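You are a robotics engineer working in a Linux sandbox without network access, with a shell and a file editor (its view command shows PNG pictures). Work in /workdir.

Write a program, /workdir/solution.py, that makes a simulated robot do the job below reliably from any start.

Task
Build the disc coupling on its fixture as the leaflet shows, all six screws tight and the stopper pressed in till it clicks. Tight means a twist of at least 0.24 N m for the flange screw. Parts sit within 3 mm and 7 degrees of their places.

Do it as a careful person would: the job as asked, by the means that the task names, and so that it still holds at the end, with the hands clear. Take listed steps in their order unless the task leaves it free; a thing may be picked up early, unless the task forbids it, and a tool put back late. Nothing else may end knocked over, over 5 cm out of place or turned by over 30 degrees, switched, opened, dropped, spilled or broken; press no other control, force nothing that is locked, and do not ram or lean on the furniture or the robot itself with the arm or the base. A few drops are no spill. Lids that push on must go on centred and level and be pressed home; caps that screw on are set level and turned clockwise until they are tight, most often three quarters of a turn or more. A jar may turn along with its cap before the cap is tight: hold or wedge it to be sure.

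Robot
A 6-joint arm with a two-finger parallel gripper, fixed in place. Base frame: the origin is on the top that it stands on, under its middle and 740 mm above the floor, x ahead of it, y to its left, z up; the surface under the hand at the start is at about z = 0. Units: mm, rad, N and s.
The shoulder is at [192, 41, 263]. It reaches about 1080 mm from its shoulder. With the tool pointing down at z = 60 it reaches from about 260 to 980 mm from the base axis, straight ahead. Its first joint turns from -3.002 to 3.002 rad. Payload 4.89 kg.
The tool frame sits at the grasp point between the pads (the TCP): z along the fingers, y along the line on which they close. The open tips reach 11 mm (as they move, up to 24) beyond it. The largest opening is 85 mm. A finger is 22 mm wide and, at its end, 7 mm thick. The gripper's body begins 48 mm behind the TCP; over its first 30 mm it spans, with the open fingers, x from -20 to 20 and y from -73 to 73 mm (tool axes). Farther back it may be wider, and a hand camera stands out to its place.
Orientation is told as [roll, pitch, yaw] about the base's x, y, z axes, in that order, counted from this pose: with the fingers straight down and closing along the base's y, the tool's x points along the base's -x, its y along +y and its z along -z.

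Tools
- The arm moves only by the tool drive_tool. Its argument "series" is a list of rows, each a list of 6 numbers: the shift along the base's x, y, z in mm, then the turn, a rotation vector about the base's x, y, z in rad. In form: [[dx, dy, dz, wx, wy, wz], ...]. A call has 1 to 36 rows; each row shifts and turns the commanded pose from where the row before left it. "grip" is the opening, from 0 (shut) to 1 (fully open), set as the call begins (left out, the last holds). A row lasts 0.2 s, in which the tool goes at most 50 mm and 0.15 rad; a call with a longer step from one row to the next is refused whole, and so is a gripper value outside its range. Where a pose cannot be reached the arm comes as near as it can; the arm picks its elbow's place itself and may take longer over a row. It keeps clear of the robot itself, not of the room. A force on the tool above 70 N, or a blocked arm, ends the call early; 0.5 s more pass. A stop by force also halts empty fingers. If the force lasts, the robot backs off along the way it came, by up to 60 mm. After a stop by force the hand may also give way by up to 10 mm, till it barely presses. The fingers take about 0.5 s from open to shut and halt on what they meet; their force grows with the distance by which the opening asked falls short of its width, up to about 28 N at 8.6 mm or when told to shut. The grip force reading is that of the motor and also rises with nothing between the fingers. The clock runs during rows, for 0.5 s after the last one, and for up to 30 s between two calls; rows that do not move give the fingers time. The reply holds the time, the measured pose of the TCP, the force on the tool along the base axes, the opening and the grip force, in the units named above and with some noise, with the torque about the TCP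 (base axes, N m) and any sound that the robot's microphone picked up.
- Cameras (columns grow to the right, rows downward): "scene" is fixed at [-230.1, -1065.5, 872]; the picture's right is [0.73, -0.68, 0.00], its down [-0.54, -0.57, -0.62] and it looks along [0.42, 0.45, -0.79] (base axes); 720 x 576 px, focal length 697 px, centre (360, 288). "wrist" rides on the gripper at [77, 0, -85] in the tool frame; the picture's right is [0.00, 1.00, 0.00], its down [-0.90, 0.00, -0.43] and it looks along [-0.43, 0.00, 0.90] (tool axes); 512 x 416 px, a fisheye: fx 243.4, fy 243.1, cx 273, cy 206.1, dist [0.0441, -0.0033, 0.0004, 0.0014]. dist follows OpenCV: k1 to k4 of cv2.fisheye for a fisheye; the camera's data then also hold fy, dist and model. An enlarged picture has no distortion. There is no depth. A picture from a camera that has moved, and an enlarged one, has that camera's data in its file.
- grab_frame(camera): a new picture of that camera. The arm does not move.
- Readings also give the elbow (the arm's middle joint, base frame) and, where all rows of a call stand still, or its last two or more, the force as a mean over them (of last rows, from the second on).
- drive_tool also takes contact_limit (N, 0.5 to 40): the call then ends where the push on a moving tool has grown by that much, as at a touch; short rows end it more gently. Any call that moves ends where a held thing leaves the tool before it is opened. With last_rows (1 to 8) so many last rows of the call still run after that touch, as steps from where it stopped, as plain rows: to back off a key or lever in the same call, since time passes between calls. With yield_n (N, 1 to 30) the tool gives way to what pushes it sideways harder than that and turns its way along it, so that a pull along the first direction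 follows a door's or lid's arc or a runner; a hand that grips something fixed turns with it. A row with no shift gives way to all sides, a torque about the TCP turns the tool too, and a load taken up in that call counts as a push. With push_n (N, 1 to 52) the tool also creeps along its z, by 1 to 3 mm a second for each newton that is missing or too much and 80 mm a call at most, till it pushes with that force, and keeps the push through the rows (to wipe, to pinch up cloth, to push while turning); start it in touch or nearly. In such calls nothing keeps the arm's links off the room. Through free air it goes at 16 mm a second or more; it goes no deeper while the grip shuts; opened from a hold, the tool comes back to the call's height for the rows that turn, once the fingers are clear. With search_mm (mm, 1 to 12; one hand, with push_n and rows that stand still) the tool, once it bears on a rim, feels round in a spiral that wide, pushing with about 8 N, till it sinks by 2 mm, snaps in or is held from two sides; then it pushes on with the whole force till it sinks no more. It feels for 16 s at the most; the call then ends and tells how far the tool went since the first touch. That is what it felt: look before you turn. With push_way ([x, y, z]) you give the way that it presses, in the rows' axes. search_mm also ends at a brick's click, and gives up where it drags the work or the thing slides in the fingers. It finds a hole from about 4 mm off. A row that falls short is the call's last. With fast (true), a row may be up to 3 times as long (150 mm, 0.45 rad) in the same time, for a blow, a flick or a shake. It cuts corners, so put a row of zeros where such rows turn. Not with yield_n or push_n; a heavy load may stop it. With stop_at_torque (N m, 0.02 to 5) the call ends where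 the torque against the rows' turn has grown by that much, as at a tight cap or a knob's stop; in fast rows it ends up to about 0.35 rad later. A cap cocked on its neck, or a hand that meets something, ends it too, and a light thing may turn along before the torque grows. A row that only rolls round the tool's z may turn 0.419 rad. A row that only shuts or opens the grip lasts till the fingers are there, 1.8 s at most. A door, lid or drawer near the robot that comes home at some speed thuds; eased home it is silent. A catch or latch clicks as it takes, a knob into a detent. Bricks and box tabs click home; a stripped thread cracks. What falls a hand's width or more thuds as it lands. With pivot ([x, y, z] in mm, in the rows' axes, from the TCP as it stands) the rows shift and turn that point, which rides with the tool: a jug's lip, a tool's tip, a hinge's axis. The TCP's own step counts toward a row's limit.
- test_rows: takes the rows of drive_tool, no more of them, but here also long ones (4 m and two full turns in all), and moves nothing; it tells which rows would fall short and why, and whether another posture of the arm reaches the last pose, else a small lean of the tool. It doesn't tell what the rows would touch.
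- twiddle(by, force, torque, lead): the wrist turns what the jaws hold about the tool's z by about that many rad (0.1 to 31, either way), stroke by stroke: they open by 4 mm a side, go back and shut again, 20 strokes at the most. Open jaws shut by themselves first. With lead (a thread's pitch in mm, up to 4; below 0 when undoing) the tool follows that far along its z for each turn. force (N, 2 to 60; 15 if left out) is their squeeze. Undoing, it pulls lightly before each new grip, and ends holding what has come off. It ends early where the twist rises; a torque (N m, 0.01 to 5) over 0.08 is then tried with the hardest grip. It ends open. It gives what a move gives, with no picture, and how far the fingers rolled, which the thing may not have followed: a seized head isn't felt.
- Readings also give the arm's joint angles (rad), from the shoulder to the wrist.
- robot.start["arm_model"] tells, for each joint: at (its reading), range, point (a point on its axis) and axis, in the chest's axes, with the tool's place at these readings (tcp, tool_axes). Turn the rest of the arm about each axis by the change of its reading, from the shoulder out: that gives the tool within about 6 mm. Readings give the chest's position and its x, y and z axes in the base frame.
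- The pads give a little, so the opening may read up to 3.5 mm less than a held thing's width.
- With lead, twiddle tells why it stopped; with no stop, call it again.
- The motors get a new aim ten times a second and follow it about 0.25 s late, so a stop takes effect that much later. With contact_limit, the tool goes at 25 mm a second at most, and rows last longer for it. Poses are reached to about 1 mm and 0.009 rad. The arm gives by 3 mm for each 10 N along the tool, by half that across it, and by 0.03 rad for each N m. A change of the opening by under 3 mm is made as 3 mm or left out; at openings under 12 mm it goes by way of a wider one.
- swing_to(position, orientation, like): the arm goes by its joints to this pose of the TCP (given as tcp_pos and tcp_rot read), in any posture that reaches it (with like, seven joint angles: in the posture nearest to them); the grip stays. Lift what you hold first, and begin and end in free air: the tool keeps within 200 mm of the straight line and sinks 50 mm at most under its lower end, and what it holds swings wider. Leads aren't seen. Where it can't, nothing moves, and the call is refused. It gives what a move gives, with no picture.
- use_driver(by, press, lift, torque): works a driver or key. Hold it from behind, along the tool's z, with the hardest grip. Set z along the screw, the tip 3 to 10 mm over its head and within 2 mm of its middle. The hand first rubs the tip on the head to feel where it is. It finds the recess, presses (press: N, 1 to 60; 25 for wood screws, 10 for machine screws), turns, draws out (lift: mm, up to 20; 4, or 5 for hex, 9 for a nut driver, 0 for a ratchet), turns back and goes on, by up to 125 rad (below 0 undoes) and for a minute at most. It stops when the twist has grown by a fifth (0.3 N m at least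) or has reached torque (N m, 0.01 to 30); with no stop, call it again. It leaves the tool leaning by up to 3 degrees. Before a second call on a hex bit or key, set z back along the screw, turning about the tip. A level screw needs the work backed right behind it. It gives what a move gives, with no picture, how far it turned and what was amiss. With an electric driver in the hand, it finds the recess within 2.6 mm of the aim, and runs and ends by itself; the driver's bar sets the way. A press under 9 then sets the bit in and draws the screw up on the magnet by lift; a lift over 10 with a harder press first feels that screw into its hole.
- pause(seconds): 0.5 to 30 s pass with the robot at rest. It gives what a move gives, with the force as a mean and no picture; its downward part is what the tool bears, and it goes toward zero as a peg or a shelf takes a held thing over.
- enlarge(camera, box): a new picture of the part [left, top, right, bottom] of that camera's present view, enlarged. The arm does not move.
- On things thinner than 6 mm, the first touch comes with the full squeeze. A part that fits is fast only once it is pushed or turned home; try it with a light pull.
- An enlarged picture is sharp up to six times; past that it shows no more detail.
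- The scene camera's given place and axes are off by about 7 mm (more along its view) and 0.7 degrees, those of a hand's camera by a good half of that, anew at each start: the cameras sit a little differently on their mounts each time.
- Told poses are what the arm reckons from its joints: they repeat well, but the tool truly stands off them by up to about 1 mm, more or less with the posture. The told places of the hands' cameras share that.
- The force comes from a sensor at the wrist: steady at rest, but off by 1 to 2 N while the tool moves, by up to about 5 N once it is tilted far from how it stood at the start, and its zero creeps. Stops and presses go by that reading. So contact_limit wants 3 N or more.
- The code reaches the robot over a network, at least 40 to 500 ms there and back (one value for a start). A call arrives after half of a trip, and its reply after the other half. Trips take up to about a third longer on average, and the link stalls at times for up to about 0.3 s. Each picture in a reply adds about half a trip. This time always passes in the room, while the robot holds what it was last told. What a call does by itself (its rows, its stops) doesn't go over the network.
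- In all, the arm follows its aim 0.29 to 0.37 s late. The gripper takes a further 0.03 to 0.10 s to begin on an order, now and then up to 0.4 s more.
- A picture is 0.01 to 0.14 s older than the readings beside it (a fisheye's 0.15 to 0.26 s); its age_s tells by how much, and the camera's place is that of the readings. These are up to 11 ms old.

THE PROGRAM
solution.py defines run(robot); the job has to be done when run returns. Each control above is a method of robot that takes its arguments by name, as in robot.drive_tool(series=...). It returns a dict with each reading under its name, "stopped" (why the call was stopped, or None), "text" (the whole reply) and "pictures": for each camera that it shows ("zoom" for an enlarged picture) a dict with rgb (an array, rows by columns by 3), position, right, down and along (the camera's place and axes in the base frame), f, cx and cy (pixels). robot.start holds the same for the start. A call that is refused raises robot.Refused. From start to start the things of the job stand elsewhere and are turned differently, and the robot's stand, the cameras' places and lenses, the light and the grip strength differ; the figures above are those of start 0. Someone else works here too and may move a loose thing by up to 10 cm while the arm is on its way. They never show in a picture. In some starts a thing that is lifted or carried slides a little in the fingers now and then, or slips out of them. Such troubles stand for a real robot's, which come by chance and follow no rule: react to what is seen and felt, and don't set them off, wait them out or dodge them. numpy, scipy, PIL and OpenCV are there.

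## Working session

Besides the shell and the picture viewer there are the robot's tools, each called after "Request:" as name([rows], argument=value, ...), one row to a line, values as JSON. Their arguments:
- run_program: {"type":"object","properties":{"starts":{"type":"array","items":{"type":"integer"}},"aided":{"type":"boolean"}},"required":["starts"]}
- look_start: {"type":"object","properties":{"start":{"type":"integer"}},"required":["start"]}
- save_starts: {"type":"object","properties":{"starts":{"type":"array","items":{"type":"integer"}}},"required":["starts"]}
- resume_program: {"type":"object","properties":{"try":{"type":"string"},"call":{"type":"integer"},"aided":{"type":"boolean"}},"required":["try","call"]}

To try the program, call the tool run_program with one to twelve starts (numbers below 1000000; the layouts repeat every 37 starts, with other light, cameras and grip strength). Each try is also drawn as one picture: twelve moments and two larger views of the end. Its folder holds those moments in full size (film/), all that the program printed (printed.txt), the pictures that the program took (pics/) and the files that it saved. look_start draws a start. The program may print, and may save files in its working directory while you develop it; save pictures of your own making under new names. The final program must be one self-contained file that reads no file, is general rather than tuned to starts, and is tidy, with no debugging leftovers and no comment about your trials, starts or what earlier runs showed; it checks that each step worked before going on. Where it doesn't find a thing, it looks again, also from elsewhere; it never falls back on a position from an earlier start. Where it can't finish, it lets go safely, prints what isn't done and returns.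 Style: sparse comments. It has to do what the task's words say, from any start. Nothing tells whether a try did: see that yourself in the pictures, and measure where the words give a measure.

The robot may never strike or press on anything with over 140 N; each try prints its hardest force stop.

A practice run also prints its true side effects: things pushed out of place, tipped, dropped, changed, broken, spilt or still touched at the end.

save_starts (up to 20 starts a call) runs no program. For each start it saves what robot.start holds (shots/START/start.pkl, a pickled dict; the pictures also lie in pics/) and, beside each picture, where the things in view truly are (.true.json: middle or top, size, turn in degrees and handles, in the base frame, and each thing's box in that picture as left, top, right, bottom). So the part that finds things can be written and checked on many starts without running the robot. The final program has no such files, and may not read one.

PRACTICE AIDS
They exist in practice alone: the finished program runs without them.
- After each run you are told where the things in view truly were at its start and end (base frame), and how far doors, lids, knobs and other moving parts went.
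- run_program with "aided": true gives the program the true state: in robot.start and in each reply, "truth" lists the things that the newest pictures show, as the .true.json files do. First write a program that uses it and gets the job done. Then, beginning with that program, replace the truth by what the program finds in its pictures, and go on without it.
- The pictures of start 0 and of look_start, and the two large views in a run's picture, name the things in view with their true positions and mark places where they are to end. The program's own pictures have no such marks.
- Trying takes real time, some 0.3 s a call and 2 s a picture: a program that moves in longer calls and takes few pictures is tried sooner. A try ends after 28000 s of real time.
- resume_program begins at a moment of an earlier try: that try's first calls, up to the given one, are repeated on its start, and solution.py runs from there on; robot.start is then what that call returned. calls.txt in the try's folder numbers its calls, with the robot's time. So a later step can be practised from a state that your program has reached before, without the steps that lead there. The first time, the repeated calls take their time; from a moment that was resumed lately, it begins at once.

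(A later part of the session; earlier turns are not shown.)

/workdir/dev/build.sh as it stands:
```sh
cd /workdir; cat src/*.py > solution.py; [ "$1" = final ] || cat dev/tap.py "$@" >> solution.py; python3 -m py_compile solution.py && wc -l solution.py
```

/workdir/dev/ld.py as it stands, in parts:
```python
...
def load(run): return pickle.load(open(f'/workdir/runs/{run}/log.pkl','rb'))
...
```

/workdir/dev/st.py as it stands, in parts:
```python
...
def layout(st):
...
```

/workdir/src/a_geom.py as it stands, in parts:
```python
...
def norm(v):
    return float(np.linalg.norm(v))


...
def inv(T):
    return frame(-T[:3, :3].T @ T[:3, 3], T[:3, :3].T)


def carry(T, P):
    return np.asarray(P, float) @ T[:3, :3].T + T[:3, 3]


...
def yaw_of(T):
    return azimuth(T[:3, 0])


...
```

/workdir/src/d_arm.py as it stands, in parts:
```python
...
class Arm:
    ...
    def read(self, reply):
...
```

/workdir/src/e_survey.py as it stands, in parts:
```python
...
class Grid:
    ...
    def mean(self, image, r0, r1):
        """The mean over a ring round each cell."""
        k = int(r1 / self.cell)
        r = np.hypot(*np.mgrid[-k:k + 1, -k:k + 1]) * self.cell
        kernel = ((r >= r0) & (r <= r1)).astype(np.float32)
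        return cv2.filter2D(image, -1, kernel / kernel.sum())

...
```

```bash
cd /workdir/dev; cat t45.py; timeout 300 python3 t45.py 2>&1 | tail -30
```

```text
from st import *
ims=[]
for run,kind in (('24:83','screw'),('24:37','bush')):
    S,room,th=load_state(run,9999,'fetch');built=[th[i] for i in S['built']]
    for t in th:
        if t.kind==kind and t not in built:
            grips_why(room,t,8);print('can',room.can_grip(t),'drag',room.dragging(t) is not None)
            g=min(grips(t,True),key=lambda g:room.grip_cost(t,g)[0]);ims.append(label(topview(room,t.middle,120,2.2,tools=[(g.tool,g.opening)]),run))
sheet(ims,'o',3,500)
screw [-33.76 -62.35   8.66] yaw62.2 z[0.456 0.865 0.21 ] r581 n 546 reach 522
     122 lean 32 w8/17 {'fixture0': '-0.7@[  4. -15.  24.]'}
     125 lean 26 w8/17 {'fixture0': '-1.0@[  4. -12.  24.]'}
     125 lean 32 w8/17 {'fixture0': '-0.7@[-4. 15. 24.]'}
     127 lean 26 w8/17 {'fixture0': '-1.0@[-4. 12. 24.]'}
     141 lean 19 w8/17 {'fixture0': '-2.3@[ 7. -8. 24.]'}
     142 lean 32 w8/17 {'fixture0': '-2.5@[ -0. -12.  24.]'}
     143 lean 19 w8/17 {'fixture0': '-2.3@[-7.  8. 24.]'}
     146 lean 32 w8/17 {'fixture0': '-2.5@[ 0. 12. 24.]'}
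can False drag False
bush [-211.7   325.8     0.17] yaw179.9 z[ 0. -0.  1.] r1059 n 912 reach 20
     26 lean 44 w19/28 {}
     136 lean 49 w19/34 {'key2': '-1.1@[  -0.    0. -145.]'}
     142 lean 49 w19/25 {'key2': '-1.1@[  -0.    0. -145.]'}
     145 lean 53 w19/28 {'leaflet20': '-1.2@[-20. -54. -42.]'}
     187 lean 53 w19/28 {'key2': '-5.9@[   0.   -0. -145.]'}
     363 lean 49 w19/34 {'table': '-2.0@[100. -16. -78.]', 'leaflet20': '-13.0@[ 20.  56. -64.]'}
     369 lean 49 w19/25 {'table': '-2.0@[100. -16. -78.]', 'leaflet20': '-12.0@[ 20.  53. -63.]'}
     528 lean 49 w19/34 {'table': '-2.0@[100. -16. -78.]', 'rack1': '-15.6@[100.  16. -94.]', 'key2': '-1.1@[   0.   -0. -145.]'}
can True drag False
```

```bash
cd /workdir; bash dev/build.sh
```

```text
2366 solution.py
```

Request:
run_program(starts=[44,83,37,72,73,65], aided=true)

```text
start 44: the program ran to its end; ended at 1889 s after 1028 calls; force stops 0; side effects: cyl stop was pushed out of place; picture: runs/025_start44/film.png
truly, at the start (base frame, mm): thick lobed hub middle [416.0, -292.0, 16.0], turned -152.0 degrees; flex disc middle [760.0, -267.0, 6.0], turned -50.0 degrees; thin lobed hub middle [608.0, -114.0, 16.0], turned 148.0 degrees; spacer bush middle [754.0, -529.0, 8.0], turned -10.0 degrees; spacer bush middle [806.0, -555.0, 8.0], turned 111.0 degrees; spacer bush middle [595.0, -345.0, 8.0], turned -47.0 degrees; spacer bush middle [655.0, -458.0, 8.0], turned 103.0 degrees; spacer bush middle [802.0, -722.0, 8.0], turned 93.0 degrees; spacer bush middle [703.0, -716.0, 8.0], turned 38.0 degrees; flange screw middle [822.0, -334.0, 7.0], turned -36.0 degrees; flange screw middle [779.0, -400.0, 7.0], turned -32.0 degrees; flange screw middle [962.0,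 -401.0, 7.0], turned -36.0 degrees; flange screw middle [572.0, -265.0, 7.0], turned 21.0 degrees; flange screw middle [546.0, -467.0, 7.0], turned -69.0 degrees; flange screw middle [910.0, -355.0, 7.0], turned 60.0 degrees; bore stopper middle [637.0, -619.0, 9.0], turned -164.0 degrees
truly, at the end (base frame, mm): thick lobed hub middle [679.0, -383.0, 36.0], turned -167.0 degrees; flex disc middle [680.0, -382.0, 42.0], turned -47.0 degrees; thin lobed hub middle [679.0, -383.0, 74.0], turned 132.0 degrees; spacer bush middle [654.0, -406.0, 53.0], turned 171.0 degrees; flange screw middle [672.0, -348.0, 56.0], turned 145.0 degrees; flange screw middle [713.0, -393.0, 56.0], turned -81.0 degrees; flange screw middle [687.0, -416.0, 38.0], turned -141.0 degrees; flange screw middle [705.0, -358.0, 38.0], turned 44.0 degrees; flange screw middle [646.0, -372.0, 38.0], turned 126.0 degrees; flange screw middle [654.0, -406.0, 56.0], turned -174.0 degrees; bore stopper middle [626.0, -545.0, 9.0], turned 30.0 degrees; stop sleeve middle [551.0, -523.0, 10.0], turned -45.0 degrees; red hex key middle [911.0, -574.0, 60.0], turned -10.0 degrees; key block middle [910.0, -574.0, 21.0], turned -24.0 degrees; screw block middle [860.0, -419.0, 12.0], turned -45.0 degrees
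fitting a stopper: the stopper slipped from the fingers
fitting a stopper: the fingers missed the stopper
fitting a stopper: the fingers missed the stopper
fitting a stopper: the stopper is not where it was
fitting a stopper: there is no room for the fingers at the stopper
fitting a stopper: the hand cannot get at the stopper
fitting a stopper: the hand cannot get at the stopper
fitting a stopper: the hand cannot get at the stopper
fitting a stopper: the hand cannot get at the stopper
fitting a stopper: the hand cannot get at the stopper
fitting a stopper: the hand cannot get at the stopper
fitting a stopper: the hand cannot get at the stopper
fitting a stopper: the hand cannot get at the stopper
Not done: fitting a stopper failed
Not done: 1 x stopper not fitted
calls 1028, robot 1889 s, real 3560 s

start 83: the program ran to its end; ended at 1821 s after 933 calls; force stops 0; side effects: none; picture: runs/025_start83/film.png
truly, at the start (base frame, mm): thick lobed hub middle [191.0, -444.0, 16.0], turned -40.0 degrees; flex disc middle [391.0, -526.0, 6.0], turned -84.0 degrees; thin lobed hub middle [320.0, -351.0, 16.0], turned -89.0 degrees; spacer bush middle [57.0, -735.0, 8.0], turned -5.0 degrees; spacer bush middle [416.0, -613.0, 8.0], turned -65.0 degrees; spacer bush middle [215.0, -843.0, 8.0], turned 14.0 degrees; spacer bush middle [177.0, -615.0, 8.0], turned 110.0 degrees; spacer bush middle [384.0, -868.0, 8.0], turned 139.0 degrees; spacer bush middle [85.0, -878.0, 8.0], turned -31.0 degrees; flange screw middle [288.0, -456.0, 7.0], turned -175.0 degrees; flange screw middle [303.0, -780.0, 7.0], turned 92.0 degrees; flange screw middle [345.0, -872.0, 7.0], turned -73.0 degrees; flange screw middle [322.0, -546.0, 7.0], turned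 19.0 degrees; flange screw middle [233.0, -732.0, 7.0], turned 60.0 degrees; flange screw middle [134.0, -704.0, 7.0], turned -88.0 degrees; bore stopper middle [112.0, -606.0, 9.0], turned -126.0 degrees
truly, at the end (base frame, mm): thick lobed hub middle [261.0, -600.0, 36.0], turned -92.0 degrees; flex disc middle [260.0, -601.0, 42.0], turned -92.0 degrees; thin lobed hub middle [261.0, -602.0, 74.0], turned -152.0 degrees; flange screw middle [244.0, -570.0, 38.0], turned 147.0 degrees; flange screw middle [277.0, -632.0, 56.0], turned -42.0 degrees; flange screw middle [279.0, -572.0, 56.0], turned 26.0 degrees; flange screw middle [226.0, -600.0, 56.0], turned 64.0 degrees; flange screw middle [295.0, -601.0, 38.0], turned 125.0 degrees; flange screw middle [242.0, -630.0, 38.0], turned -159.0 degrees; bore stopper middle [260.0, -601.0, 91.0], turned -118.0 degrees; screw block middle [361.0, -759.0, 12.0], turned -92.0 degrees; leaflet middle [579.0, -630.0, 133.0], turned -90.0 degrees; red hex key middle [327.0, -937.0, 60.0], turned -65.0 degrees; key block middle [327.0, -938.0, 21.0], turned -65.0 degrees; rusty piston middle [350.0, -220.0, 63.0], turned -90.0 degrees
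fitting a screw: the screw slipped from the fingers
The coupling is built.
calls 933, robot 1821 s, real 3449 s

start 37: the program ran to its end; ended at 1492 s after 830 calls; force stops 0; side effects: none; picture: runs/025_start37/film.png
truly, at the start (base frame, mm): thick lobed hub middle [116.0, -492.0, 16.0], turned -115.0 degrees; flex disc middle [394.0, -613.0, 6.0], turned -89.0 degrees; thin lobed hub middle [322.0, -387.0, 16.0], turned 75.0 degrees; spacer bush middle [248.0, -815.0, 8.0], turned -18.0 degrees; spacer bush middle [129.0, -809.0, 8.0], turned -124.0 degrees; spacer bush middle [245.0, -535.0, 8.0], turned -100.0 degrees; spacer bush middle [273.0, -750.0, 8.0], turned -147.0 degrees; spacer bush middle [428.0, -951.0, 8.0], turned -162.0 degrees; spacer bush middle [159.0, -764.0, 8.0], turned 65.0 degrees; flange screw middle [433.0, -712.0, 7.0], turned 110.0 degrees; flange screw middle [212.0, -816.0, 7.0], turned -21.0 degrees; flange screw middle [314.0, -615.0, 11.0], turned -62.0 degrees; flange screw middle [153.0, -682.0, 7.0], turned 123.0 degrees; flange screw middle [287.0, -951.0, 7.0], turned -26.0 degrees; flange screw middle [212.0, -745.0, 7.0], turned -116.0 degrees; bore stopper middle [90.0, -865.0, 9.0], turned -16.0 degrees
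truly, at the end (base frame, mm): thick lobed hub middle [261.0, -650.0, 36.0], turned -92.0 degrees; flex disc middle [260.0, -651.0, 42.0], turned -92.0 degrees; thin lobed hub middle [259.0, -651.0, 74.0], turned 88.0 degrees; spacer bush middle [224.0, -649.0, 53.0], turned -20.0 degrees; spacer bush middle [278.0, -622.0, 53.0], turned -111.0 degrees; spacer bush middle [243.0, -620.0, 39.0], turned 63.0 degrees; flange screw middle [295.0, -651.0, 38.0], turned 64.0 degrees; flange screw middle [225.0, -649.0, 56.0], turned 98.0 degrees; flange screw middle [242.0, -680.0, 38.0], turned -116.0 degrees; flange screw middle [244.0, -619.0, 38.0], turned 147.0 degrees; flange screw middle [276.0, -682.0, 56.0], turned -64.0 degrees; flange screw middle [279.0, -621.0, 56.0], turned 86.0 degrees; bore stopper middle [260.0, -651.0, 91.0], turned -2.0 degrees; screw block middle [362.0, -804.0, 12.0], turned -90.0 degrees; red hex key middle [339.0, -938.0, 60.0], turned -76.0 degrees; leaflet middle [563.0, -683.0, 133.0], turned -88.0 degrees
The coupling is built.
calls 830, robot 1492 s, real 3033 s

start 72: the program ran to its end; ended at 1423 s after 808 calls; force stops 0; side effects: none; picture: runs/025_start72/film.png
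truly, at the start (base frame, mm): thick lobed hub middle [159.0, -407.0, 16.0], turned -43.0 degrees; flex disc middle [327.0, -514.0, 6.0], turned -116.0 degrees; thin lobed hub middle [338.0, -368.0, 16.0], turned 35.0 degrees; spacer bush middle [185.0, -632.0, 8.0], turned -135.0 degrees; spacer bush middle [141.0, -683.0, 8.0], turned -42.0 degrees; spacer bush middle [79.0, -666.0, 8.0], turned 99.0 degrees; spacer bush middle [470.0, -797.0, 8.0], turned -165.0 degrees; spacer bush middle [114.0, -597.0, 8.0], turned -30.0 degrees; spacer bush middle [120.0, -825.0, 8.0], turned 6.0 degrees; flange screw middle [38.0, -804.0, 7.0], turned -95.0 degrees; flange screw middle [214.0, -709.0, 7.0], turned 160.0 degrees; flange screw middle [126.0, -782.0, 7.0], turned 106.0 degrees; flange screw middle [199.0, -894.0, 7.0], turned -119.0 degrees; flange screw middle [377.0, -860.0, 7.0], turned 46.0 degrees; flange screw middle [412.0, -774.0, 7.0], turned -19.0 degrees; bore stopper middle [375.0, -604.0, 9.0], turned 24.0 degrees
truly, at the end (base frame, mm): thick lobed hub middle [211.0, -550.0, 36.0], turned -92.0 degrees; flex disc middle [210.0, -551.0, 42.0], turned -92.0 degrees; thin lobed hub middle [211.0, -551.0, 74.0], turned -32.0 degrees; spacer bush middle [194.0, -520.0, 39.0], turned -166.0 degrees; flange screw middle [194.0, -520.0, 38.0], turned 103.0 degrees; flange screw middle [245.0, -551.0, 38.0], turned 160.0 degrees; flange screw middle [192.0, -580.0, 38.0], turned 139.0 degrees; flange screw middle [175.0, -550.0, 56.0], turned -179.0 degrees; flange screw middle [227.0, -582.0, 56.0], turned -86.0 degrees; flange screw middle [229.0, -521.0, 56.0], turned 50.0 degrees; bore stopper middle [210.0, -552.0, 92.0], turned 6.0 degrees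; screw block middle [312.0, -705.0, 12.0], turned -90.0 degrees; red hex key middle [290.0, -840.0, 60.0], turned -76.0 degrees; leaflet middle [519.0, -504.0, 133.0], turned -91.0 degrees; key block middle [290.0, -840.0, 21.0], turned -90.0 degrees; rusty piston middle [300.0, -170.0, 63.0], turned -90.0 degrees
The coupling is built.
calls 808, robot 1423 s, real 3027 s

start 73: the program ran to its end; ended at 1497 s after 829 calls; force stops 0; side effects: none; picture: runs/025_start73/film.png
truly, at the start (base frame, mm): thick lobed hub middle [253.0, -400.0, 16.0], turned -91.0 degrees; flex disc middle [395.0, -531.0, 6.0], turned -91.0 degrees; thin lobed hub middle [402.0, -357.0, 16.0], turned -45.0 degrees; spacer bush middle [213.0, -642.0, 8.0], turned 89.0 degrees; spacer bush middle [110.0, -492.0, 8.0], turned 83.0 degrees; spacer bush middle [282.0, -641.0, 8.0], turned 90.0 degrees; spacer bush middle [446.0, -708.0, 8.0], turned -133.0 degrees; spacer bush middle [193.0, -537.0, 8.0], turned 30.0 degrees; spacer bush middle [42.0, -810.0, 8.0], turned 7.0 degrees; flange screw middle [360.0, -862.0, 7.0], turned -135.0 degrees; flange screw middle [351.0, -571.0, 7.0], turned 90.0 degrees; flange screw middle [434.0, -762.0, 7.0], turned -114.0 degrees; flange screw middle [139.0, -566.0, 7.0], turned 169.0 degrees; flange screw middle [214.0, -473.0, 7.0], turned -3.0 degrees; flange screw middle [67.0, -621.0, 7.0], turned 155.0 degrees; bore stopper middle [152.0, -665.0, 9.0], turned 44.0 degrees
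truly, at the end (base frame, mm): thick lobed hub middle [261.0, -550.0, 36.0], turned -92.0 degrees; flex disc middle [260.0, -551.0, 42.0], turned 148.0 degrees; thin lobed hub middle [260.0, -551.0, 74.0], turned -32.0 degrees; spacer bush middle [242.0, -580.0, 39.0], turned 72.0 degrees; flange screw middle [279.0, -521.0, 56.0], turned 64.0 degrees; flange screw middle [244.0, -520.0, 38.0], turned 96.0 degrees; flange screw middle [276.0, -582.0, 56.0], turned -58.0 degrees; flange screw middle [242.0, -580.0, 38.0], turned 95.0 degrees; flange screw middle [225.0, -549.0, 56.0], turned -133.0 degrees; flange screw middle [295.0, -551.0, 38.0], turned -11.0 degrees; bore stopper middle [260.0, -552.0, 92.0], turned 59.0 degrees; screw block middle [362.0, -705.0, 12.0], turned -90.0 degrees; leaflet middle [579.0, -580.0, 133.0], turned -90.0 degrees; red hex key middle [222.0, -888.0, 60.0], turned -80.0 degrees; key block middle [222.0, -888.0, 21.0], turned -94.0 degrees; stop sleeve middle [220.0, -180.0, 10.0], turned -90.0 degrees
fitting a bush: the bush is not where it was
The coupling is built.
calls 829, robot 1496 s, real 3044 s

start 65: the program ran to its end; ended at 76 s after 58 calls; force stops 0; side effects: none; picture: runs/025_start65/film.png
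truly, at the start (base frame, mm): thick lobed hub middle [402.0, -235.0, 16.0], turned -135.0 degrees; flex disc middle [644.0, -157.0, 6.0], turned -49.0 degrees; thin lobed hub middle [485.0, -128.0, 16.0], turned -98.0 degrees; spacer bush middle [693.0, -244.0, 8.0], turned -40.0 degrees; spacer bush middle [720.0, -282.0, 8.0], turned 79.0 degrees; spacer bush middle [730.0, -411.0, 8.0], turned -32.0 degrees; spacer bush middle [546.0, -543.0, 8.0], turned -156.0 degrees; spacer bush middle [820.0, -539.0, 8.0], turned 141.0 degrees; spacer bush middle [827.0, -484.0, 8.0], turned -50.0 degrees; flange screw middle [686.0, -433.0, 7.0], turned -166.0 degrees; flange screw middle [477.0, -328.0, 7.0], turned -148.0 degrees; flange screw middle [768.0, -445.0, 7.0], turned -121.0 degrees; flange screw middle [632.0, -462.0, 7.0], turned -157.0 degrees; flange screw middle [574.0, -577.0, 7.0], turned -98.0 degrees; flange screw middle [739.0, -332.0, 24.0], turned -48.0 degrees; bore stopper middle [885.0, -321.0, 9.0], turned 76.0 degrees
truly, at the end (base frame, mm): thick lobed hub middle [402.0, -235.0, 16.0], turned -135.0 degrees; flex disc middle [644.0, -157.0, 6.0], turned -49.0 degrees; thin lobed hub middle [485.0, -128.0, 16.0], turned -98.0 degrees; spacer bush middle [693.0, -244.0, 8.0], turned -40.0 degrees; spacer bush middle [720.0, -282.0, 8.0], turned 79.0 degrees; spacer bush middle [730.0, -411.0, 8.0], turned -32.0 degrees; spacer bush middle [546.0, -543.0, 8.0], turned -156.0 degrees; spacer bush middle [820.0, -539.0, 8.0], turned 141.0 degrees; spacer bush middle [827.0, -484.0, 8.0], turned -50.0 degrees; flange screw middle [686.0, -433.0, 7.0], turned -166.0 degrees; flange screw middle [477.0, -328.0, 7.0], turned -148.0 degrees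; flange screw middle [768.0, -445.0, 7.0], turned -121.0 degrees; flange screw middle [632.0, -462.0, 7.0], turned -157.0 degrees; flange screw middle [574.0, -577.0, 7.0], turned -98.0 degrees; flange screw middle [739.0, -332.0, 24.0], turned -48.0 degrees; bore stopper middle [885.0, -321.0, 9.0], turned 76.0 degrees
Not done: the fixture was not found
Not done: 1 x thick hub not fitted
Not done: 6 x bush not fitted
Not done: 1 x disc not fitted
Not done: 1 x thin hub not fitted
Not done: 1 x stopper not fitted
Not done: 6 x screw not fitted
Not done: 6 screws not tight
calls 58, robot 76 s, real 116 s
```

```bash
cd /workdir/dev; cut -c1-200 ../runs/025_start65/log.txt | head -40; ls ../runs/025_start65/pics | head -20; cat st.py; cat rec.py
```

```text
  > persist  looking over the table 2
#1 t1 survey>leave_start [series=2] [625.1, 155.3, 356.4] j6 0.04 F[-0.08, 0.01, 0.05] T[0.02, -0.01, 0.0] w85.2 g0 cpu0.0 dt1.0 
#2 t6 survey>go [series=16] [926.7, -375.7, 399.0] j6 -0.14 F[0.88, 0.6, 2.24] T[-0.08, 0.17, -0.08] w85.2 g0 cpu0.0 dt2.9 
#3 t9 survey>see_pads>grip [series=5 grip=0.25] [926.7, -375.5, 399.2] j6 -0.14 F[0.45, 1.06, 1.96] T[-0.08, 0.17, -0.09] w21.6 g0 cpu0.0 dt2.4 
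#4 survey>see_pads pic cpu0.0
#5 t12 survey>see_pads>grip [series=5 grip=0.59] [926.7, -375.5, 399.2] j6 -0.14 F[0.45, 1.07, 1.98] T[-0.09, 0.2, -0.09] w50.4 g0 cpu0.0 dt1.6 
#6 survey>see_pads pic cpu0.0
#7 t15 survey>see_pads>grip [series=5 grip=1.00] [926.7, -375.5, 399.2] j6 -0.14 F[0.47, 1.04, 1.98] T[-0.08, 0.17, -0.08] w85.2 g0 cpu0.0 dt1.6 
#8 survey>see_pads pic cpu0.0
#9 t17 survey>find_fixture>scan>go [series=3 grip=1.00] [927.7, -375.5, 399.3] j6 -0.14 F[0.3, 0.62, 2.13] T[-0.01, 0.2, -0.06] w85.2 g0 cpu0.2 dt1.4 
#10 survey>find_fixture>scan pic cpu0.0
#11 survey>find_fixture>scan pic cpu0.0
#12 survey>find_fixture>scan pic cpu0.0
#13 survey>find_fixture>scan pic cpu0.0
#14 survey>find_fixture>scan pic cpu0.0
#15 survey>find_fixture>scan pic cpu0.0
    found fixture 0.39 [ 774.5 -366.1    0. ] y43.7 z[-0.0, 0.0, 1.0] 
#16 t25 survey>find_fixture>scan>go [series=4 grip=1.00] [978.8, -335.4, 425.8] j6 -0.12 F[0.85, 1.11, 2.75] T[-0.07, 0.21, -0.1] w85.2 g0 cpu1.7 dt2.6 
#17 survey>find_fixture>scan pic cpu0.0
#18 survey>find_fixture>scan pic cpu0.0
#19 survey>find_fixture>scan pic cpu0.0
#20 survey>find_fixture>scan pic cpu0.0
#21 survey>find_fixture>scan pic cpu0.0
#22 survey>find_fixture>scan pic cpu0.0
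    found fixture 0.39 [ 774.5 -366.1    0. ] y43.7 z[-0.0, 0.0, 1.0] 
#23 t33 survey>find_fixture>scan>go [series=5 grip=1.00] [986.1, -230.5, 405.4] j6 -0.14 F[0.24, 0.86, 1.57] T[-0.03, 0.19, -0.06] w85.2 g0 cpu1.8 dt3.0 
#24 survey>find_fixture>scan pic cpu0.0
#25 survey>find_fixture>scan pic cpu0.0
#26 survey>find_fixture>scan pic cpu0.0
#27 survey>find_fixture>scan pic cpu0.0
#28 survey>find_fixture>scan pic cpu0.0
#29 survey>find_fixture>scan pic cpu0.0
    found fixture 0.43 [ 788.5 -376.3   -0. ] y-44.6 z[-0.0, -0.0, 1.0] 
#30 t41 survey>find_fixture>scan>go [series=4 grip=1.00] [916.2, -256.6, 378.5] j6 -0.15 F[-0.27, 0.29, 0.42] T[0.02, 0.18, -0.03] w85.2 g0 cpu2.0 dt2.5 
#31 survey>find_fixture>scan pic cpu0.0
#32 survey>find_fixture>scan pic cpu0.0
#33 survey>find_fixture>scan pic cpu0.0
#34 survey>find_fixture>scan pic cpu0.0
#35 survey>find_fixture>scan pic cpu0.0
#36 survey>find_fixture>scan pic cpu0.0
000_scene.json
000_scene.png
000_wrist.json
000_wrist.png
005_zoom.json
005_zoom.png
008_zoom.json
008_zoom.png
010_zoom.json
010_zoom.png
013_zoom.json
013_zoom.png
014_zoom.json
014_zoom.png
015_zoom.json
015_zoom.png
016_zoom.json
016_zoom.png
017_zoom.json
017_zoom.png
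"""room from a recorded state"""
from rec import *
def load_state(run,n,who=None):
    R=rec(run);S=[r for r in R if r['what']=='state' and r['n']<=n and who in (None,r['who'])][-1]
    H=[r for r in R if r['what']=='heights'][-1]['H'].astype(float);S0=[r for r in R if r['what']=='state' and len(r['things'])>5][0]
    th=things(S0['things']);room=Room(Grid(th[0].T,5.),H,th)
    th[:]=things(S['things']);room.update();return S,room,th
def grips_why(room,t,k=8,skip=()):
    G=[(room.grip_cost(t,g,skip)[0],g) for g in grips(t,True)]
    print(t.kind,pp(inv(room.things[0].T)@t.T),'r%.0f'%norm((t.middle-FIRST_AXIS)[:2]),'n',len(G),'reach',sum(why(room,g.tool,(),())!='reach' for _,g in G))
    for c,g in sorted([x for x in G if why(room,x[1].tool,(),())!='reach'],key=lambda x:x[0])[:k]: print('     %.0f lean %.0f w%.0f/%.0f'%(c,np.degrees(lean_of(g.tool)),g.width,g.opening),why(room,g.tool,(g.width,g.opening),(t,*skip)))
def layout(st):
    D=[d for d in sorted(glob.glob('/workdir/runs/*/rec.pkl')) if int(d.split('start')[1].split('/')[0])%37==st and d.split('/')[3][:3]>='021']
    import os
    if D:
        RR=pickle.load(open(D[-1],'rb'));H=[r for r in RR if r['what']=='heights'][-1]['H'].astype(float);kn=[r for r in RR if r['what']=='state' and len(r['things'])>5][0]['things']
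        if st in(20,25) and os.path.exists(D[-1][:-7]+'redo.pkl'): kn=pickle.load(open(D[-1][:-7]+'redo.pkl','rb'))
    elif os.path.exists('/workdir/runs/018_start%d/found2.pkl'%st): m,kn,H=pickle.load(open('/workdir/runs/018_start%d/found2.pkl'%st,'rb'))
    else: return None
    return kn,H
def room_of(st):
    l=layout(st)
    if l: th=things(l[0]);return Room(Grid(th[0].T,5.),l[1],th)
def topview(room,c,half=90,px=3.3,tools=()):
    n=int(2*half*px);F=room.things[0].T;c=carry(inv(F),c);i,j=np.mgrid[:n,:n];L=np.dstack([c[0]+j/px-half,c[1]+half-i/px,0*i]);im=np.full((n,n,3),(90,130,90),np.uint8)
    for z in (2,7,12,22,33,60):
        P=carry(F,L+UP*z)
        for t in room.things+[room.leaflet]:
            if t.distance(carry(F,c)[None])[0]<2*half:
                im[t.distance(P)<0]=np.array({'rack':(40,120,190),'screw':(20,20,20),'key':(0,0,200),'thin hub':(170,60,20)}.get(t.kind,(150,150,150)))*(0.8+z/120)
    for T,w in tools:
        for z,col in ((22,(255,255,0)),(3,(255,0,255))):
            m=(Thing('h',T,hand_shape(w)).distance(carry(F,L+UP*z))<0).astype(np.uint8);im[m>cv2.erode(m,np.ones((3,3)))]=col
    return im
from lib import *
from functools import lru_cache
def rdir(run): return '/workdir/runs/'+(run if 'start' in run else '%03d_start%s'%(int(run.split(':')[0]),run.split(':')[1]))
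@lru_cache(None)
def rec(run): return pickle.load(open(rdir(run)+'/rec.pkl','rb'))
def view(run,n,mount=None):
    P=[r for r in rec(run) if r['what']=='pic'];k=[r['n'] for r in P].index(n);e=P[k]
    f=sorted(glob.glob(rdir(run)+'/pics/*_zoom.json'),key=lambda f:int(f.split('/')[-1][:-10]))[k]
    p=json.load(open(f));p['rgb']=cv2.imread(f[:-4]+'png')[...,::-1]
    v=View(p,e['mount'] if mount is None else mount,e['width']);v.truth=e.get('truth');v.n=n;return v
def fits(run,n=None,who=None,kind=None): return [r for r in rec(run) if r['what']=='fit' and n in (None,r['n']) and who in (None,r['who']) and kind in (None,r['kind'])]
def things(k): return [Thing(*t) for t in k]
def label(im,s):
    cv2.putText(im,s,(3,14),0,0.5,(0,0,0),3);cv2.putText(im,s,(3,14),0,0.5,(255,255,255),1);return im
def sheet(ims,out,cols=3,h=420):
    ims=[cv2.resize(i,(int(i.shape[1]*h/i.shape[0]),h),interpolation=cv2.INTER_AREA) for i in ims];rows=[np.hstack(ims[i:i+cols]) for i in range(0,len(ims),cols)];w=max(r.shape[1] for r in rows)
    cv2.imwrite('/workdir/v/'+out+'.png',np.vstack([np.pad(r,((0,0),(0,w-r.shape[1]),(0,0))) for r in rows]))
if __name__=='__main__':
    ims=[];run=None;h=420;cols=3
    for a in sys.argv[1:]:
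        if ':' in a: run=a;continue
        if a[0]=='h': h=int(a[1:]);continue
        if a[0]=='c': cols=int(a[1:]);continue
        n=int(a.rstrip('r'));v=view(run,n);im=overlay(v,model('bush'),frame([0,0,5000]),gain=1.2);s=''
        for f in ([] if a[-1]=='r' else fits(run,n)[-1:]):
            overlay(v,model(f['kind']),f['T'],things(f['others']),im=im,col=(0,255,0) if f['kind']=='key' else (0,0,255));s='%s %.2f'%(f['who'],f['score'])
        ims.append(label(im,'%s #%d %s'%(run,n,s)))
    sheet(ims,'o',cols,h)
```

View /workdir/runs/025_start65/film.png

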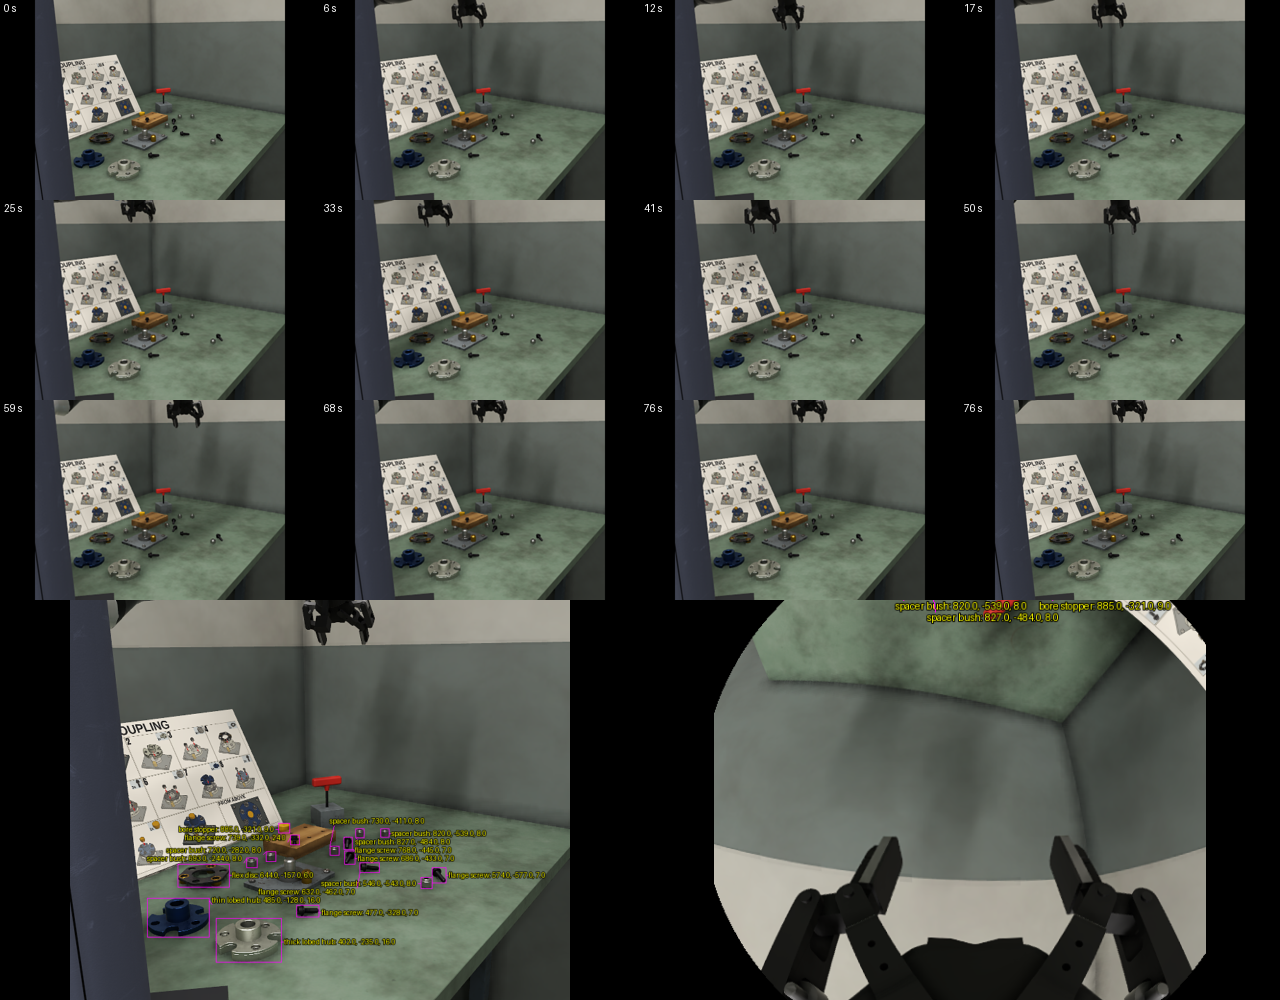

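```bash
cd /workdir/dev; cat > t50.py <<'E'
from st import *
import os
seen={}
for f in sorted(glob.glob('/workdir/runs/*/pics/000_scene.json'))+sorted(glob.glob('/workdir/shots/*/pics/000_scene.json'))+sorted(glob.glob('/workdir/shots/*/pics/*scene.json')):
    p=f.split('/');s=int(p[3].split('start')[1]) if p[2]=='runs' else int(p[3])
    if 'true' not in f: seen.setdefault(s,f)
for s,f in sorted(seen.items(),key=lambda x:(x[0]%37,x[0])):
    c=json.load(open(f));P,a=np.array(c['position']),np.array(c['along']);m=P-a*P[2]/a[2]
    l=layout(s%37)
    F=l[0][0][1] if l and len(l[0]) else None
    if F is None: continue
    m40=P-a*(P[2]-100)/a[2]
    print(s%37,s,'cam',P.round(0),'az %.2f'%a[2],'hit',m[:2].round(0),'local',carry(inv(F),m)[:2].round(0),'local100',carry(inv(F),m40)[:2].round(0),'F',F[:2,3].round(0),'%.0f'%np.degrees(yaw_of(F)))
E
python3 t50.py 2>&1 | cut -c1-170
```

```text
0 0 cam [ -230. -1066.   872.] az -0.79 hit [ 239. -566.] local [ 21. -83.] local100 [ 75. -26.] F [ 260. -649.] -180
0 37 cam [-70. 100. 616.] az -0.54 hit [ 288. -804.] local [-27. 155.] local100 [31.  8.] F [ 260. -649.] -180
1 1 cam [ 29.  88. 622.] az -0.55 hit [ 245. -827.] local [ 15. 227.] local100 [50. 79.] F [ 260. -601.] 180
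1 38 cam [  -1. -438. 1038.] az -0.95 hit [ 197. -694.] local [63. 93.] local100 [82. 69.] F [ 260. -601.] 180
2 2 cam [  56. -581. 1054.] az -1.00 hit [ 133. -574.] local [127. -25.] local100 [134. -24.] F [ 260. -599.] -180
2 39 cam [-248. -534. 1127.] az -0.91 hit [ 251. -676.] local [ 9. 77.] local100 [53. 64.] F [ 260. -599.] -180
3 3 cam [ 492. -483. 1040.] az -0.97 hit [ 529. -233.] local [ 51. -60.] local100 [ 70. -46.] F [ 607. -240.] -135
3 40 cam [ 574. -538. 1034.] az -0.97 hit [ 508. -304.] local [116. -25.] local100 [127.  -4.] F [ 607. -240.] -135
4 4 cam [-122. -512. 1120.] az -0.96 hit [ 137. -737.] local [74. 87.] local100 [97. 67.] F [ 210. -651.] 180
4 41 cam [-314. -101.  726.] az -0.69 hit [ 116. -728.] local [94. 78.] local100 [154.  -9.] F [ 210. -651.] 180
5 5 cam [  66. -867.  972.] az -0.93 hit [ 194. -506.] local [ 67. -43.] local100 [80. -6.] F [ 261. -549.] 180
5 42 cam [-165. -931.  887.] az -0.80 hit [ 253. -411.] local [   7. -138.] local100 [ 54. -80.] F [ 261. -549.] 180
6 6 cam [-236. -955.  837.] az -0.78 hit [ 225. -453.] local [-14. -47.] local100 [41. 13.] F [ 211. -499.] -180
6 43 cam [-127.   54.  734.] az -0.70 hit [ 189. -631.] local [ 21. 131.] local100 [64. 38.] F [ 211. -499.] -180
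7 7 cam [-108. -270.  679.] az -0.68 hit [ 582. -491.] local [146.   8.] local100 [195. -87.] F [ 679. -382.] -135
7 44 cam [  47. -272.  948.] az -0.83 hit [ 673. -440.] local [46. 37.] local100 [ 80. -22.] F [ 679. -382.] -135
8 8 cam [ -350. -1075.   783.] az -0.69 hit [ 252. -527.] local [-42. -72.] local100 [35. -2.] F [ 210. -599.] -180
8 45 cam [-62.  28. 696.] az -0.66 hit [ 125. -735.] local [ 86. 136.] local100 [112.  26.] F [ 210. -599.] -180
9 9 cam [-94. 117. 608.] az -0.54 hit [ 204. -793.] local [ 56. 193.] local100 [105.  43.] F [ 261. -600.] -180
9 46 cam [-251. -992.  845.] az -0.79 hit [ 233. -554.] local [ 28. -46.] local100 [85.  6.] F [ 261. -600.] -180
9 83 cam [  48. -842. 1009.] az -0.95 hit [ 224. -568.] local [ 37. -32.] local100 [54. -5.] F [ 261. -600.] -180
10 10 cam [ 694. -591.  979.] az -0.95 hit [ 570. -284.] local [58.  3.] local100 [71. 34.] F [ 609. -241.] -135
10 47 cam [-470.  -32.  783.] az -0.52 hit [ 781. -351.] local [-44. 200.] local100 [40. 58.] F [ 609. -241.] -135
11 11 cam [-304.  242.  923.] az -0.63 hit [ 165. -797.] local [ 45. 197.] local100 [96. 84.] F [ 210. -600.] -180
11 48 cam [ -196. -1072.   882.] az -0.82 hit [ 131. -543.] local [ 80. -57.] local100 [117.   3.] F [ 210. -600.] -180
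12 12 cam [-316. -122.  656.] az -0.60 hit [ 194. -826.] local [ 17. 177.] local100 [94. 70.] F [ 210. -649.] -180
13 13 cam [ -3. 128. 604.] az -0.57 hit [ 254. -708.] local [  6. 158.] local100 [48. 20.] F [ 260. -549.] 180
13 50 cam [  56. -718. 1017.] az -0.98 hit [ 188. -558.] local [73.  9.] local100 [86. 24.] F [ 260. -549.] 180
14 14 cam [ -349. -1022.   758.] az -0.71 hit [ 187. -485.] local [ 23. -65.] local100 [94.  6.] F [ 210. -550.] 180
14 51 cam [-95.  82. 672.] az -0.63 hit [ 139. -705.] local [ 70. 155.] local100 [105.  38.] F [ 210. -550.] 180
15 15 cam [-41.  12. 865.] az -0.72 hit [ 295. -755.] local [-35. 105.] local100 [ 4. 16.] F [ 260. -650.] 180
16 16 cam [ 532. -818.  871.] az -0.78 hit [ 425. -129.] local [  51. -107.] local100 [ 98. -42.] F [ 536. -169.] -135
17 17 cam [  -71. -1041.   855.] az -0.82 hit [ 284. -569.] local [-24. -31.] local100 [17. 25.] F [ 260. -600.] 180
17 54 cam [ -227. -1013.   800.] az -0.76 hit [ 195. -485.] local [  65. -115.] local100 [117. -49.] F [ 260. -600.] 180
18 18 cam [-292. -994.  849.] az -0.73 hit [ 288. -458.] local [ -27. -141.] local100 [ 41. -78.] F [ 261. -600.] -180
18 55 cam [  43. -901.  999.] az -0.95 hit [ 151. -599.] local [110.  -0.] local100 [121.  30.] F [ 261. -600.] -180
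19 19 cam [-124. -400.  669.] az -0.64 hit [ 681. -298.] local [-60.  42.] local100 [ 36. -32.] F [ 609. -311.] -135
19 56 cam [ 600. -712.  979.] az -0.91 hit [ 541. -273.] local [ 21. -75.] local100 [ 49. -39.] F [ 609. -311.] -135
20 20 cam [-187. -586. 1058.] az -0.92 hit [ 207. -780.] local [  3. 131.] local100 [ 41. 113.] F [ 210. -649.] 180
20 57 cam [-33. -37. 714.] az -0.67 hit [ 256. -776.] local [-46. 127.] local100 [-5. 24.] F [ 210. -649.] 180
20 94 cam [-112. -657. 1008.] az -0.95 hit [ 193. -777.] local [ 17. 128.] local100 [ 48. 116.] F [ 210. -649.] 180
21 21 cam [ 661. -854.  889.] az -0.85 hit [ 549. -302.] local [86.  3.] local100 [121.  56.] F [ 608. -240.] -135
21 58 cam [ 574. -930.  821.] az -0.77 hit [ 570. -239.] local [ 27. -27.] local100 [86. 33.] F [ 608. -240.] -135
22 22 cam [ -250. -1001.   836.] az -0.81 hit [ 172. -558.] local [ 38. -43.] local100 [88. 10.] F [ 210. -600.] 180
22 59 cam [-334. -141.  712.] az -0.64 hit [ 279. -729.] local [-69. 129.] local100 [17. 46.] F [ 210. -600.] 180
23 23 cam [ 27. 143. 633.] az -0.59 hit [ 244. -703.] local [ 16. 153.] local100 [51. 19.] F [ 260. -550.] -180
24 24 cam [ -327. -1008.   988.] az -0.82 hit [ 210. -592.] local [50. -8.] local100 [105.  34.] F [ 261. -600.] -180
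24 61 cam [-88.  61. 662.] az -0.61 hit [ 304. -699.] local [-43.  99.] local100 [ 16. -16.] F [ 261. -600.] -180
25 25 cam [ 513. -498. 1042.] az -0.98 hit [ 467. -289.] local [135. -16.] local100 [146.   2.] F [ 573. -205.] -135
25 62 cam [ 600. -847.  887.] az -0.82 hit [ 449. -250.] local [119. -56.] local100 [155.   4.] F [ 573. -205.] -135
26 26 cam [ 454. -916.  854.] az -0.79 hit [ 455. -251.] local [66. -1.] local100 [121.  54.] F [ 502. -205.] -135
26 63 cam [ 423. -956.  814.] az -0.75 hit [ 458. -229.] local [ 48. -15.] local100 [115.  45.] F [ 502. -205.] -135
27 27 cam [-235. -900. 1300.] az -0.94 hit [ 190. -670.] local [70. 20.] local100 [102.  38.] F [ 260. -650.] -180
27 64 cam [ -1. 129. 710.] az -0.59 hit [ 292. -790.] local [-32. 141.] local100 [ 9. 11.] F [ 260. -650.] -180
Traceback (most recent call last):
  File "/workdir/dev/t50.py", line 9, in <module>
    l=layout(s%37)
  File "/workdir/dev/st.py", line 16, in layout
    RR=pickle.load(open(D[-1],'rb'));H=[r for r in RR if r['what']=='heights'][-1]['H'].astype(float);kn=[r for r in RR if r['what']=='state' and len(r['things'])>5][0]['
                                       ~~~~~~~~~~~~~~~~~~~~~~~~~~~~~~~~~~~~~~~^^^^
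IndexError: list index out of range
```

```bash
cd /workdir/dev; python3 - <<'E'
import re
s=open('st.py').read()
s=s.replace("""d.split('/')[3][:3]>='021']""","""d.split('/')[3][:3]>='021' and 'heights' in [r['what'] for r in pickle.load(open(d,'rb'))]]""")
open('st.py','w').write(s)
E
cat > t50.py <<'E'
from st import *
import os
seen={}
for f in sorted(glob.glob('/workdir/runs/*/pics/000_scene.json'))+sorted(glob.glob('/workdir/shots/*/pics/000_scene.json'))+sorted(glob.glob('/workdir/shots/*/pics/*scene.json')):
    p=f.split('/');s=int(p[3].split('start')[1]) if p[2]=='runs' else int(p[3])
    if 'true' not in f: seen.setdefault(s,f)
D=[]
for s,f in sorted(seen.items(),key=lambda x:(x[0]%37,x[0])):
    c=json.load(open(f));P,a=np.array(c['position']),np.array(c['along'])
    l=layout(s%37)
    if l and len(l[0]): D.append((s,P,a,l[0][0][1]))
for z in (0,50,100,130,160,200,250):
    L=np.array([carry(inv(F),P-a*(P[2]-z)/a[2])[:2] for s,P,a,F in D]);r=np.linalg.norm(L,axis=1)
    print(z,L.mean(0),L.std(0),'max r',r.max().round(0),[D[k][0] for k in np.argsort(-r)[:4]],np.sort(r)[-4:].round(0))
for s,P,a,F in D:
    if s in (65,28,72,73) or a[2]>-0.56: print(s,P,a,[carry(inv(F),P-a*(P[2]-z)/a[2])[:2].round(0) for z in (0,100,130,160)])
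E
python3 t50.py 2>&1 | cut -c1-200
```

```text
0 [30.767 43.972] [ 58.12  109.679] max r 491.0 [65, 68, 1, 72] [226. 227. 248. 491.]
50 [53.584 32.567] [48.573 72.76 ] max r 319.0 [65, 68, 7, 11] [157. 175. 183. 319.]
100 [76.402 21.162] [41.669 45.22 ] max r 213.0 [7, 62, 41, 65] [152. 154. 155. 213.]
130 [90.092 14.32 ] [39.399 42.056] max r 239.0 [7, 41, 62, 26] [154. 167. 175. 239.]
160 [103.782   7.477] [38.868 52.418] max r 266.0 [7, 41, 62, 26] [177. 181. 199. 266.]
200 [122.036  -1.647] [40.947 77.493] max r 304.0 [7, 41, 65, 63] [209. 222. 233. 304.]
250 [144.854 -13.052] [ 47.33  114.956] max r 392.0 [65, 7, 41, 29] [255. 279. 352. 392.]
37 [-70.5  99.8 616.5] [ 0.311 -0.785 -0.536] [array([-27., 155.]), array([31.,  8.]), array([ 48., -36.]), array([ 66., -80.])]
1 [ 29.   88.2 622.1] [ 0.191 -0.812 -0.552] [array([ 15., 227.]), array([50., 79.]), array([60., 35.]), array([70., -9.])]
9 [-93.8 116.7 607.7] [ 0.263 -0.802 -0.536] [array([ 56., 193.]), array([105.,  43.]), array([120.,  -2.]), array([135., -47.])]
47 [-469.9  -31.6  783. ] [ 0.829 -0.212 -0.518] [array([-44., 200.]), array([40., 58.]), array([66., 16.]), array([ 91., -27.])]
28 [ 744.8 -827.6  844. ] [-0.202  0.533 -0.822] [array([ 29., -71.]), array([57., -8.]), array([66., 11.]), array([74., 30.])]
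65 [-302.9 -247.8  400.1] [ 0.952 -0.134 -0.275] [array([-242.,  428.]), array([-32., 149.]), array([32., 65.]), array([ 95., -19.])]
68 [-448.5  343.5  803.9] [ 0.47  -0.711 -0.523] [array([-13., 248.]), array([ 77., 112.]), array([104.,  71.]), array([131.,  31.])]
72 [-79.5 132.9 622.8] [ 0.25  -0.799 -0.547] [array([  5., 226.]), array([51., 80.]), array([65., 36.]), array([79., -7.])]
73 [ -86.2 -995.7  850.7] [ 0.346  0.425 -0.836] [array([-6., 13.]), array([35., 63.]), array([48., 79.]), array([60., 94.])]
```

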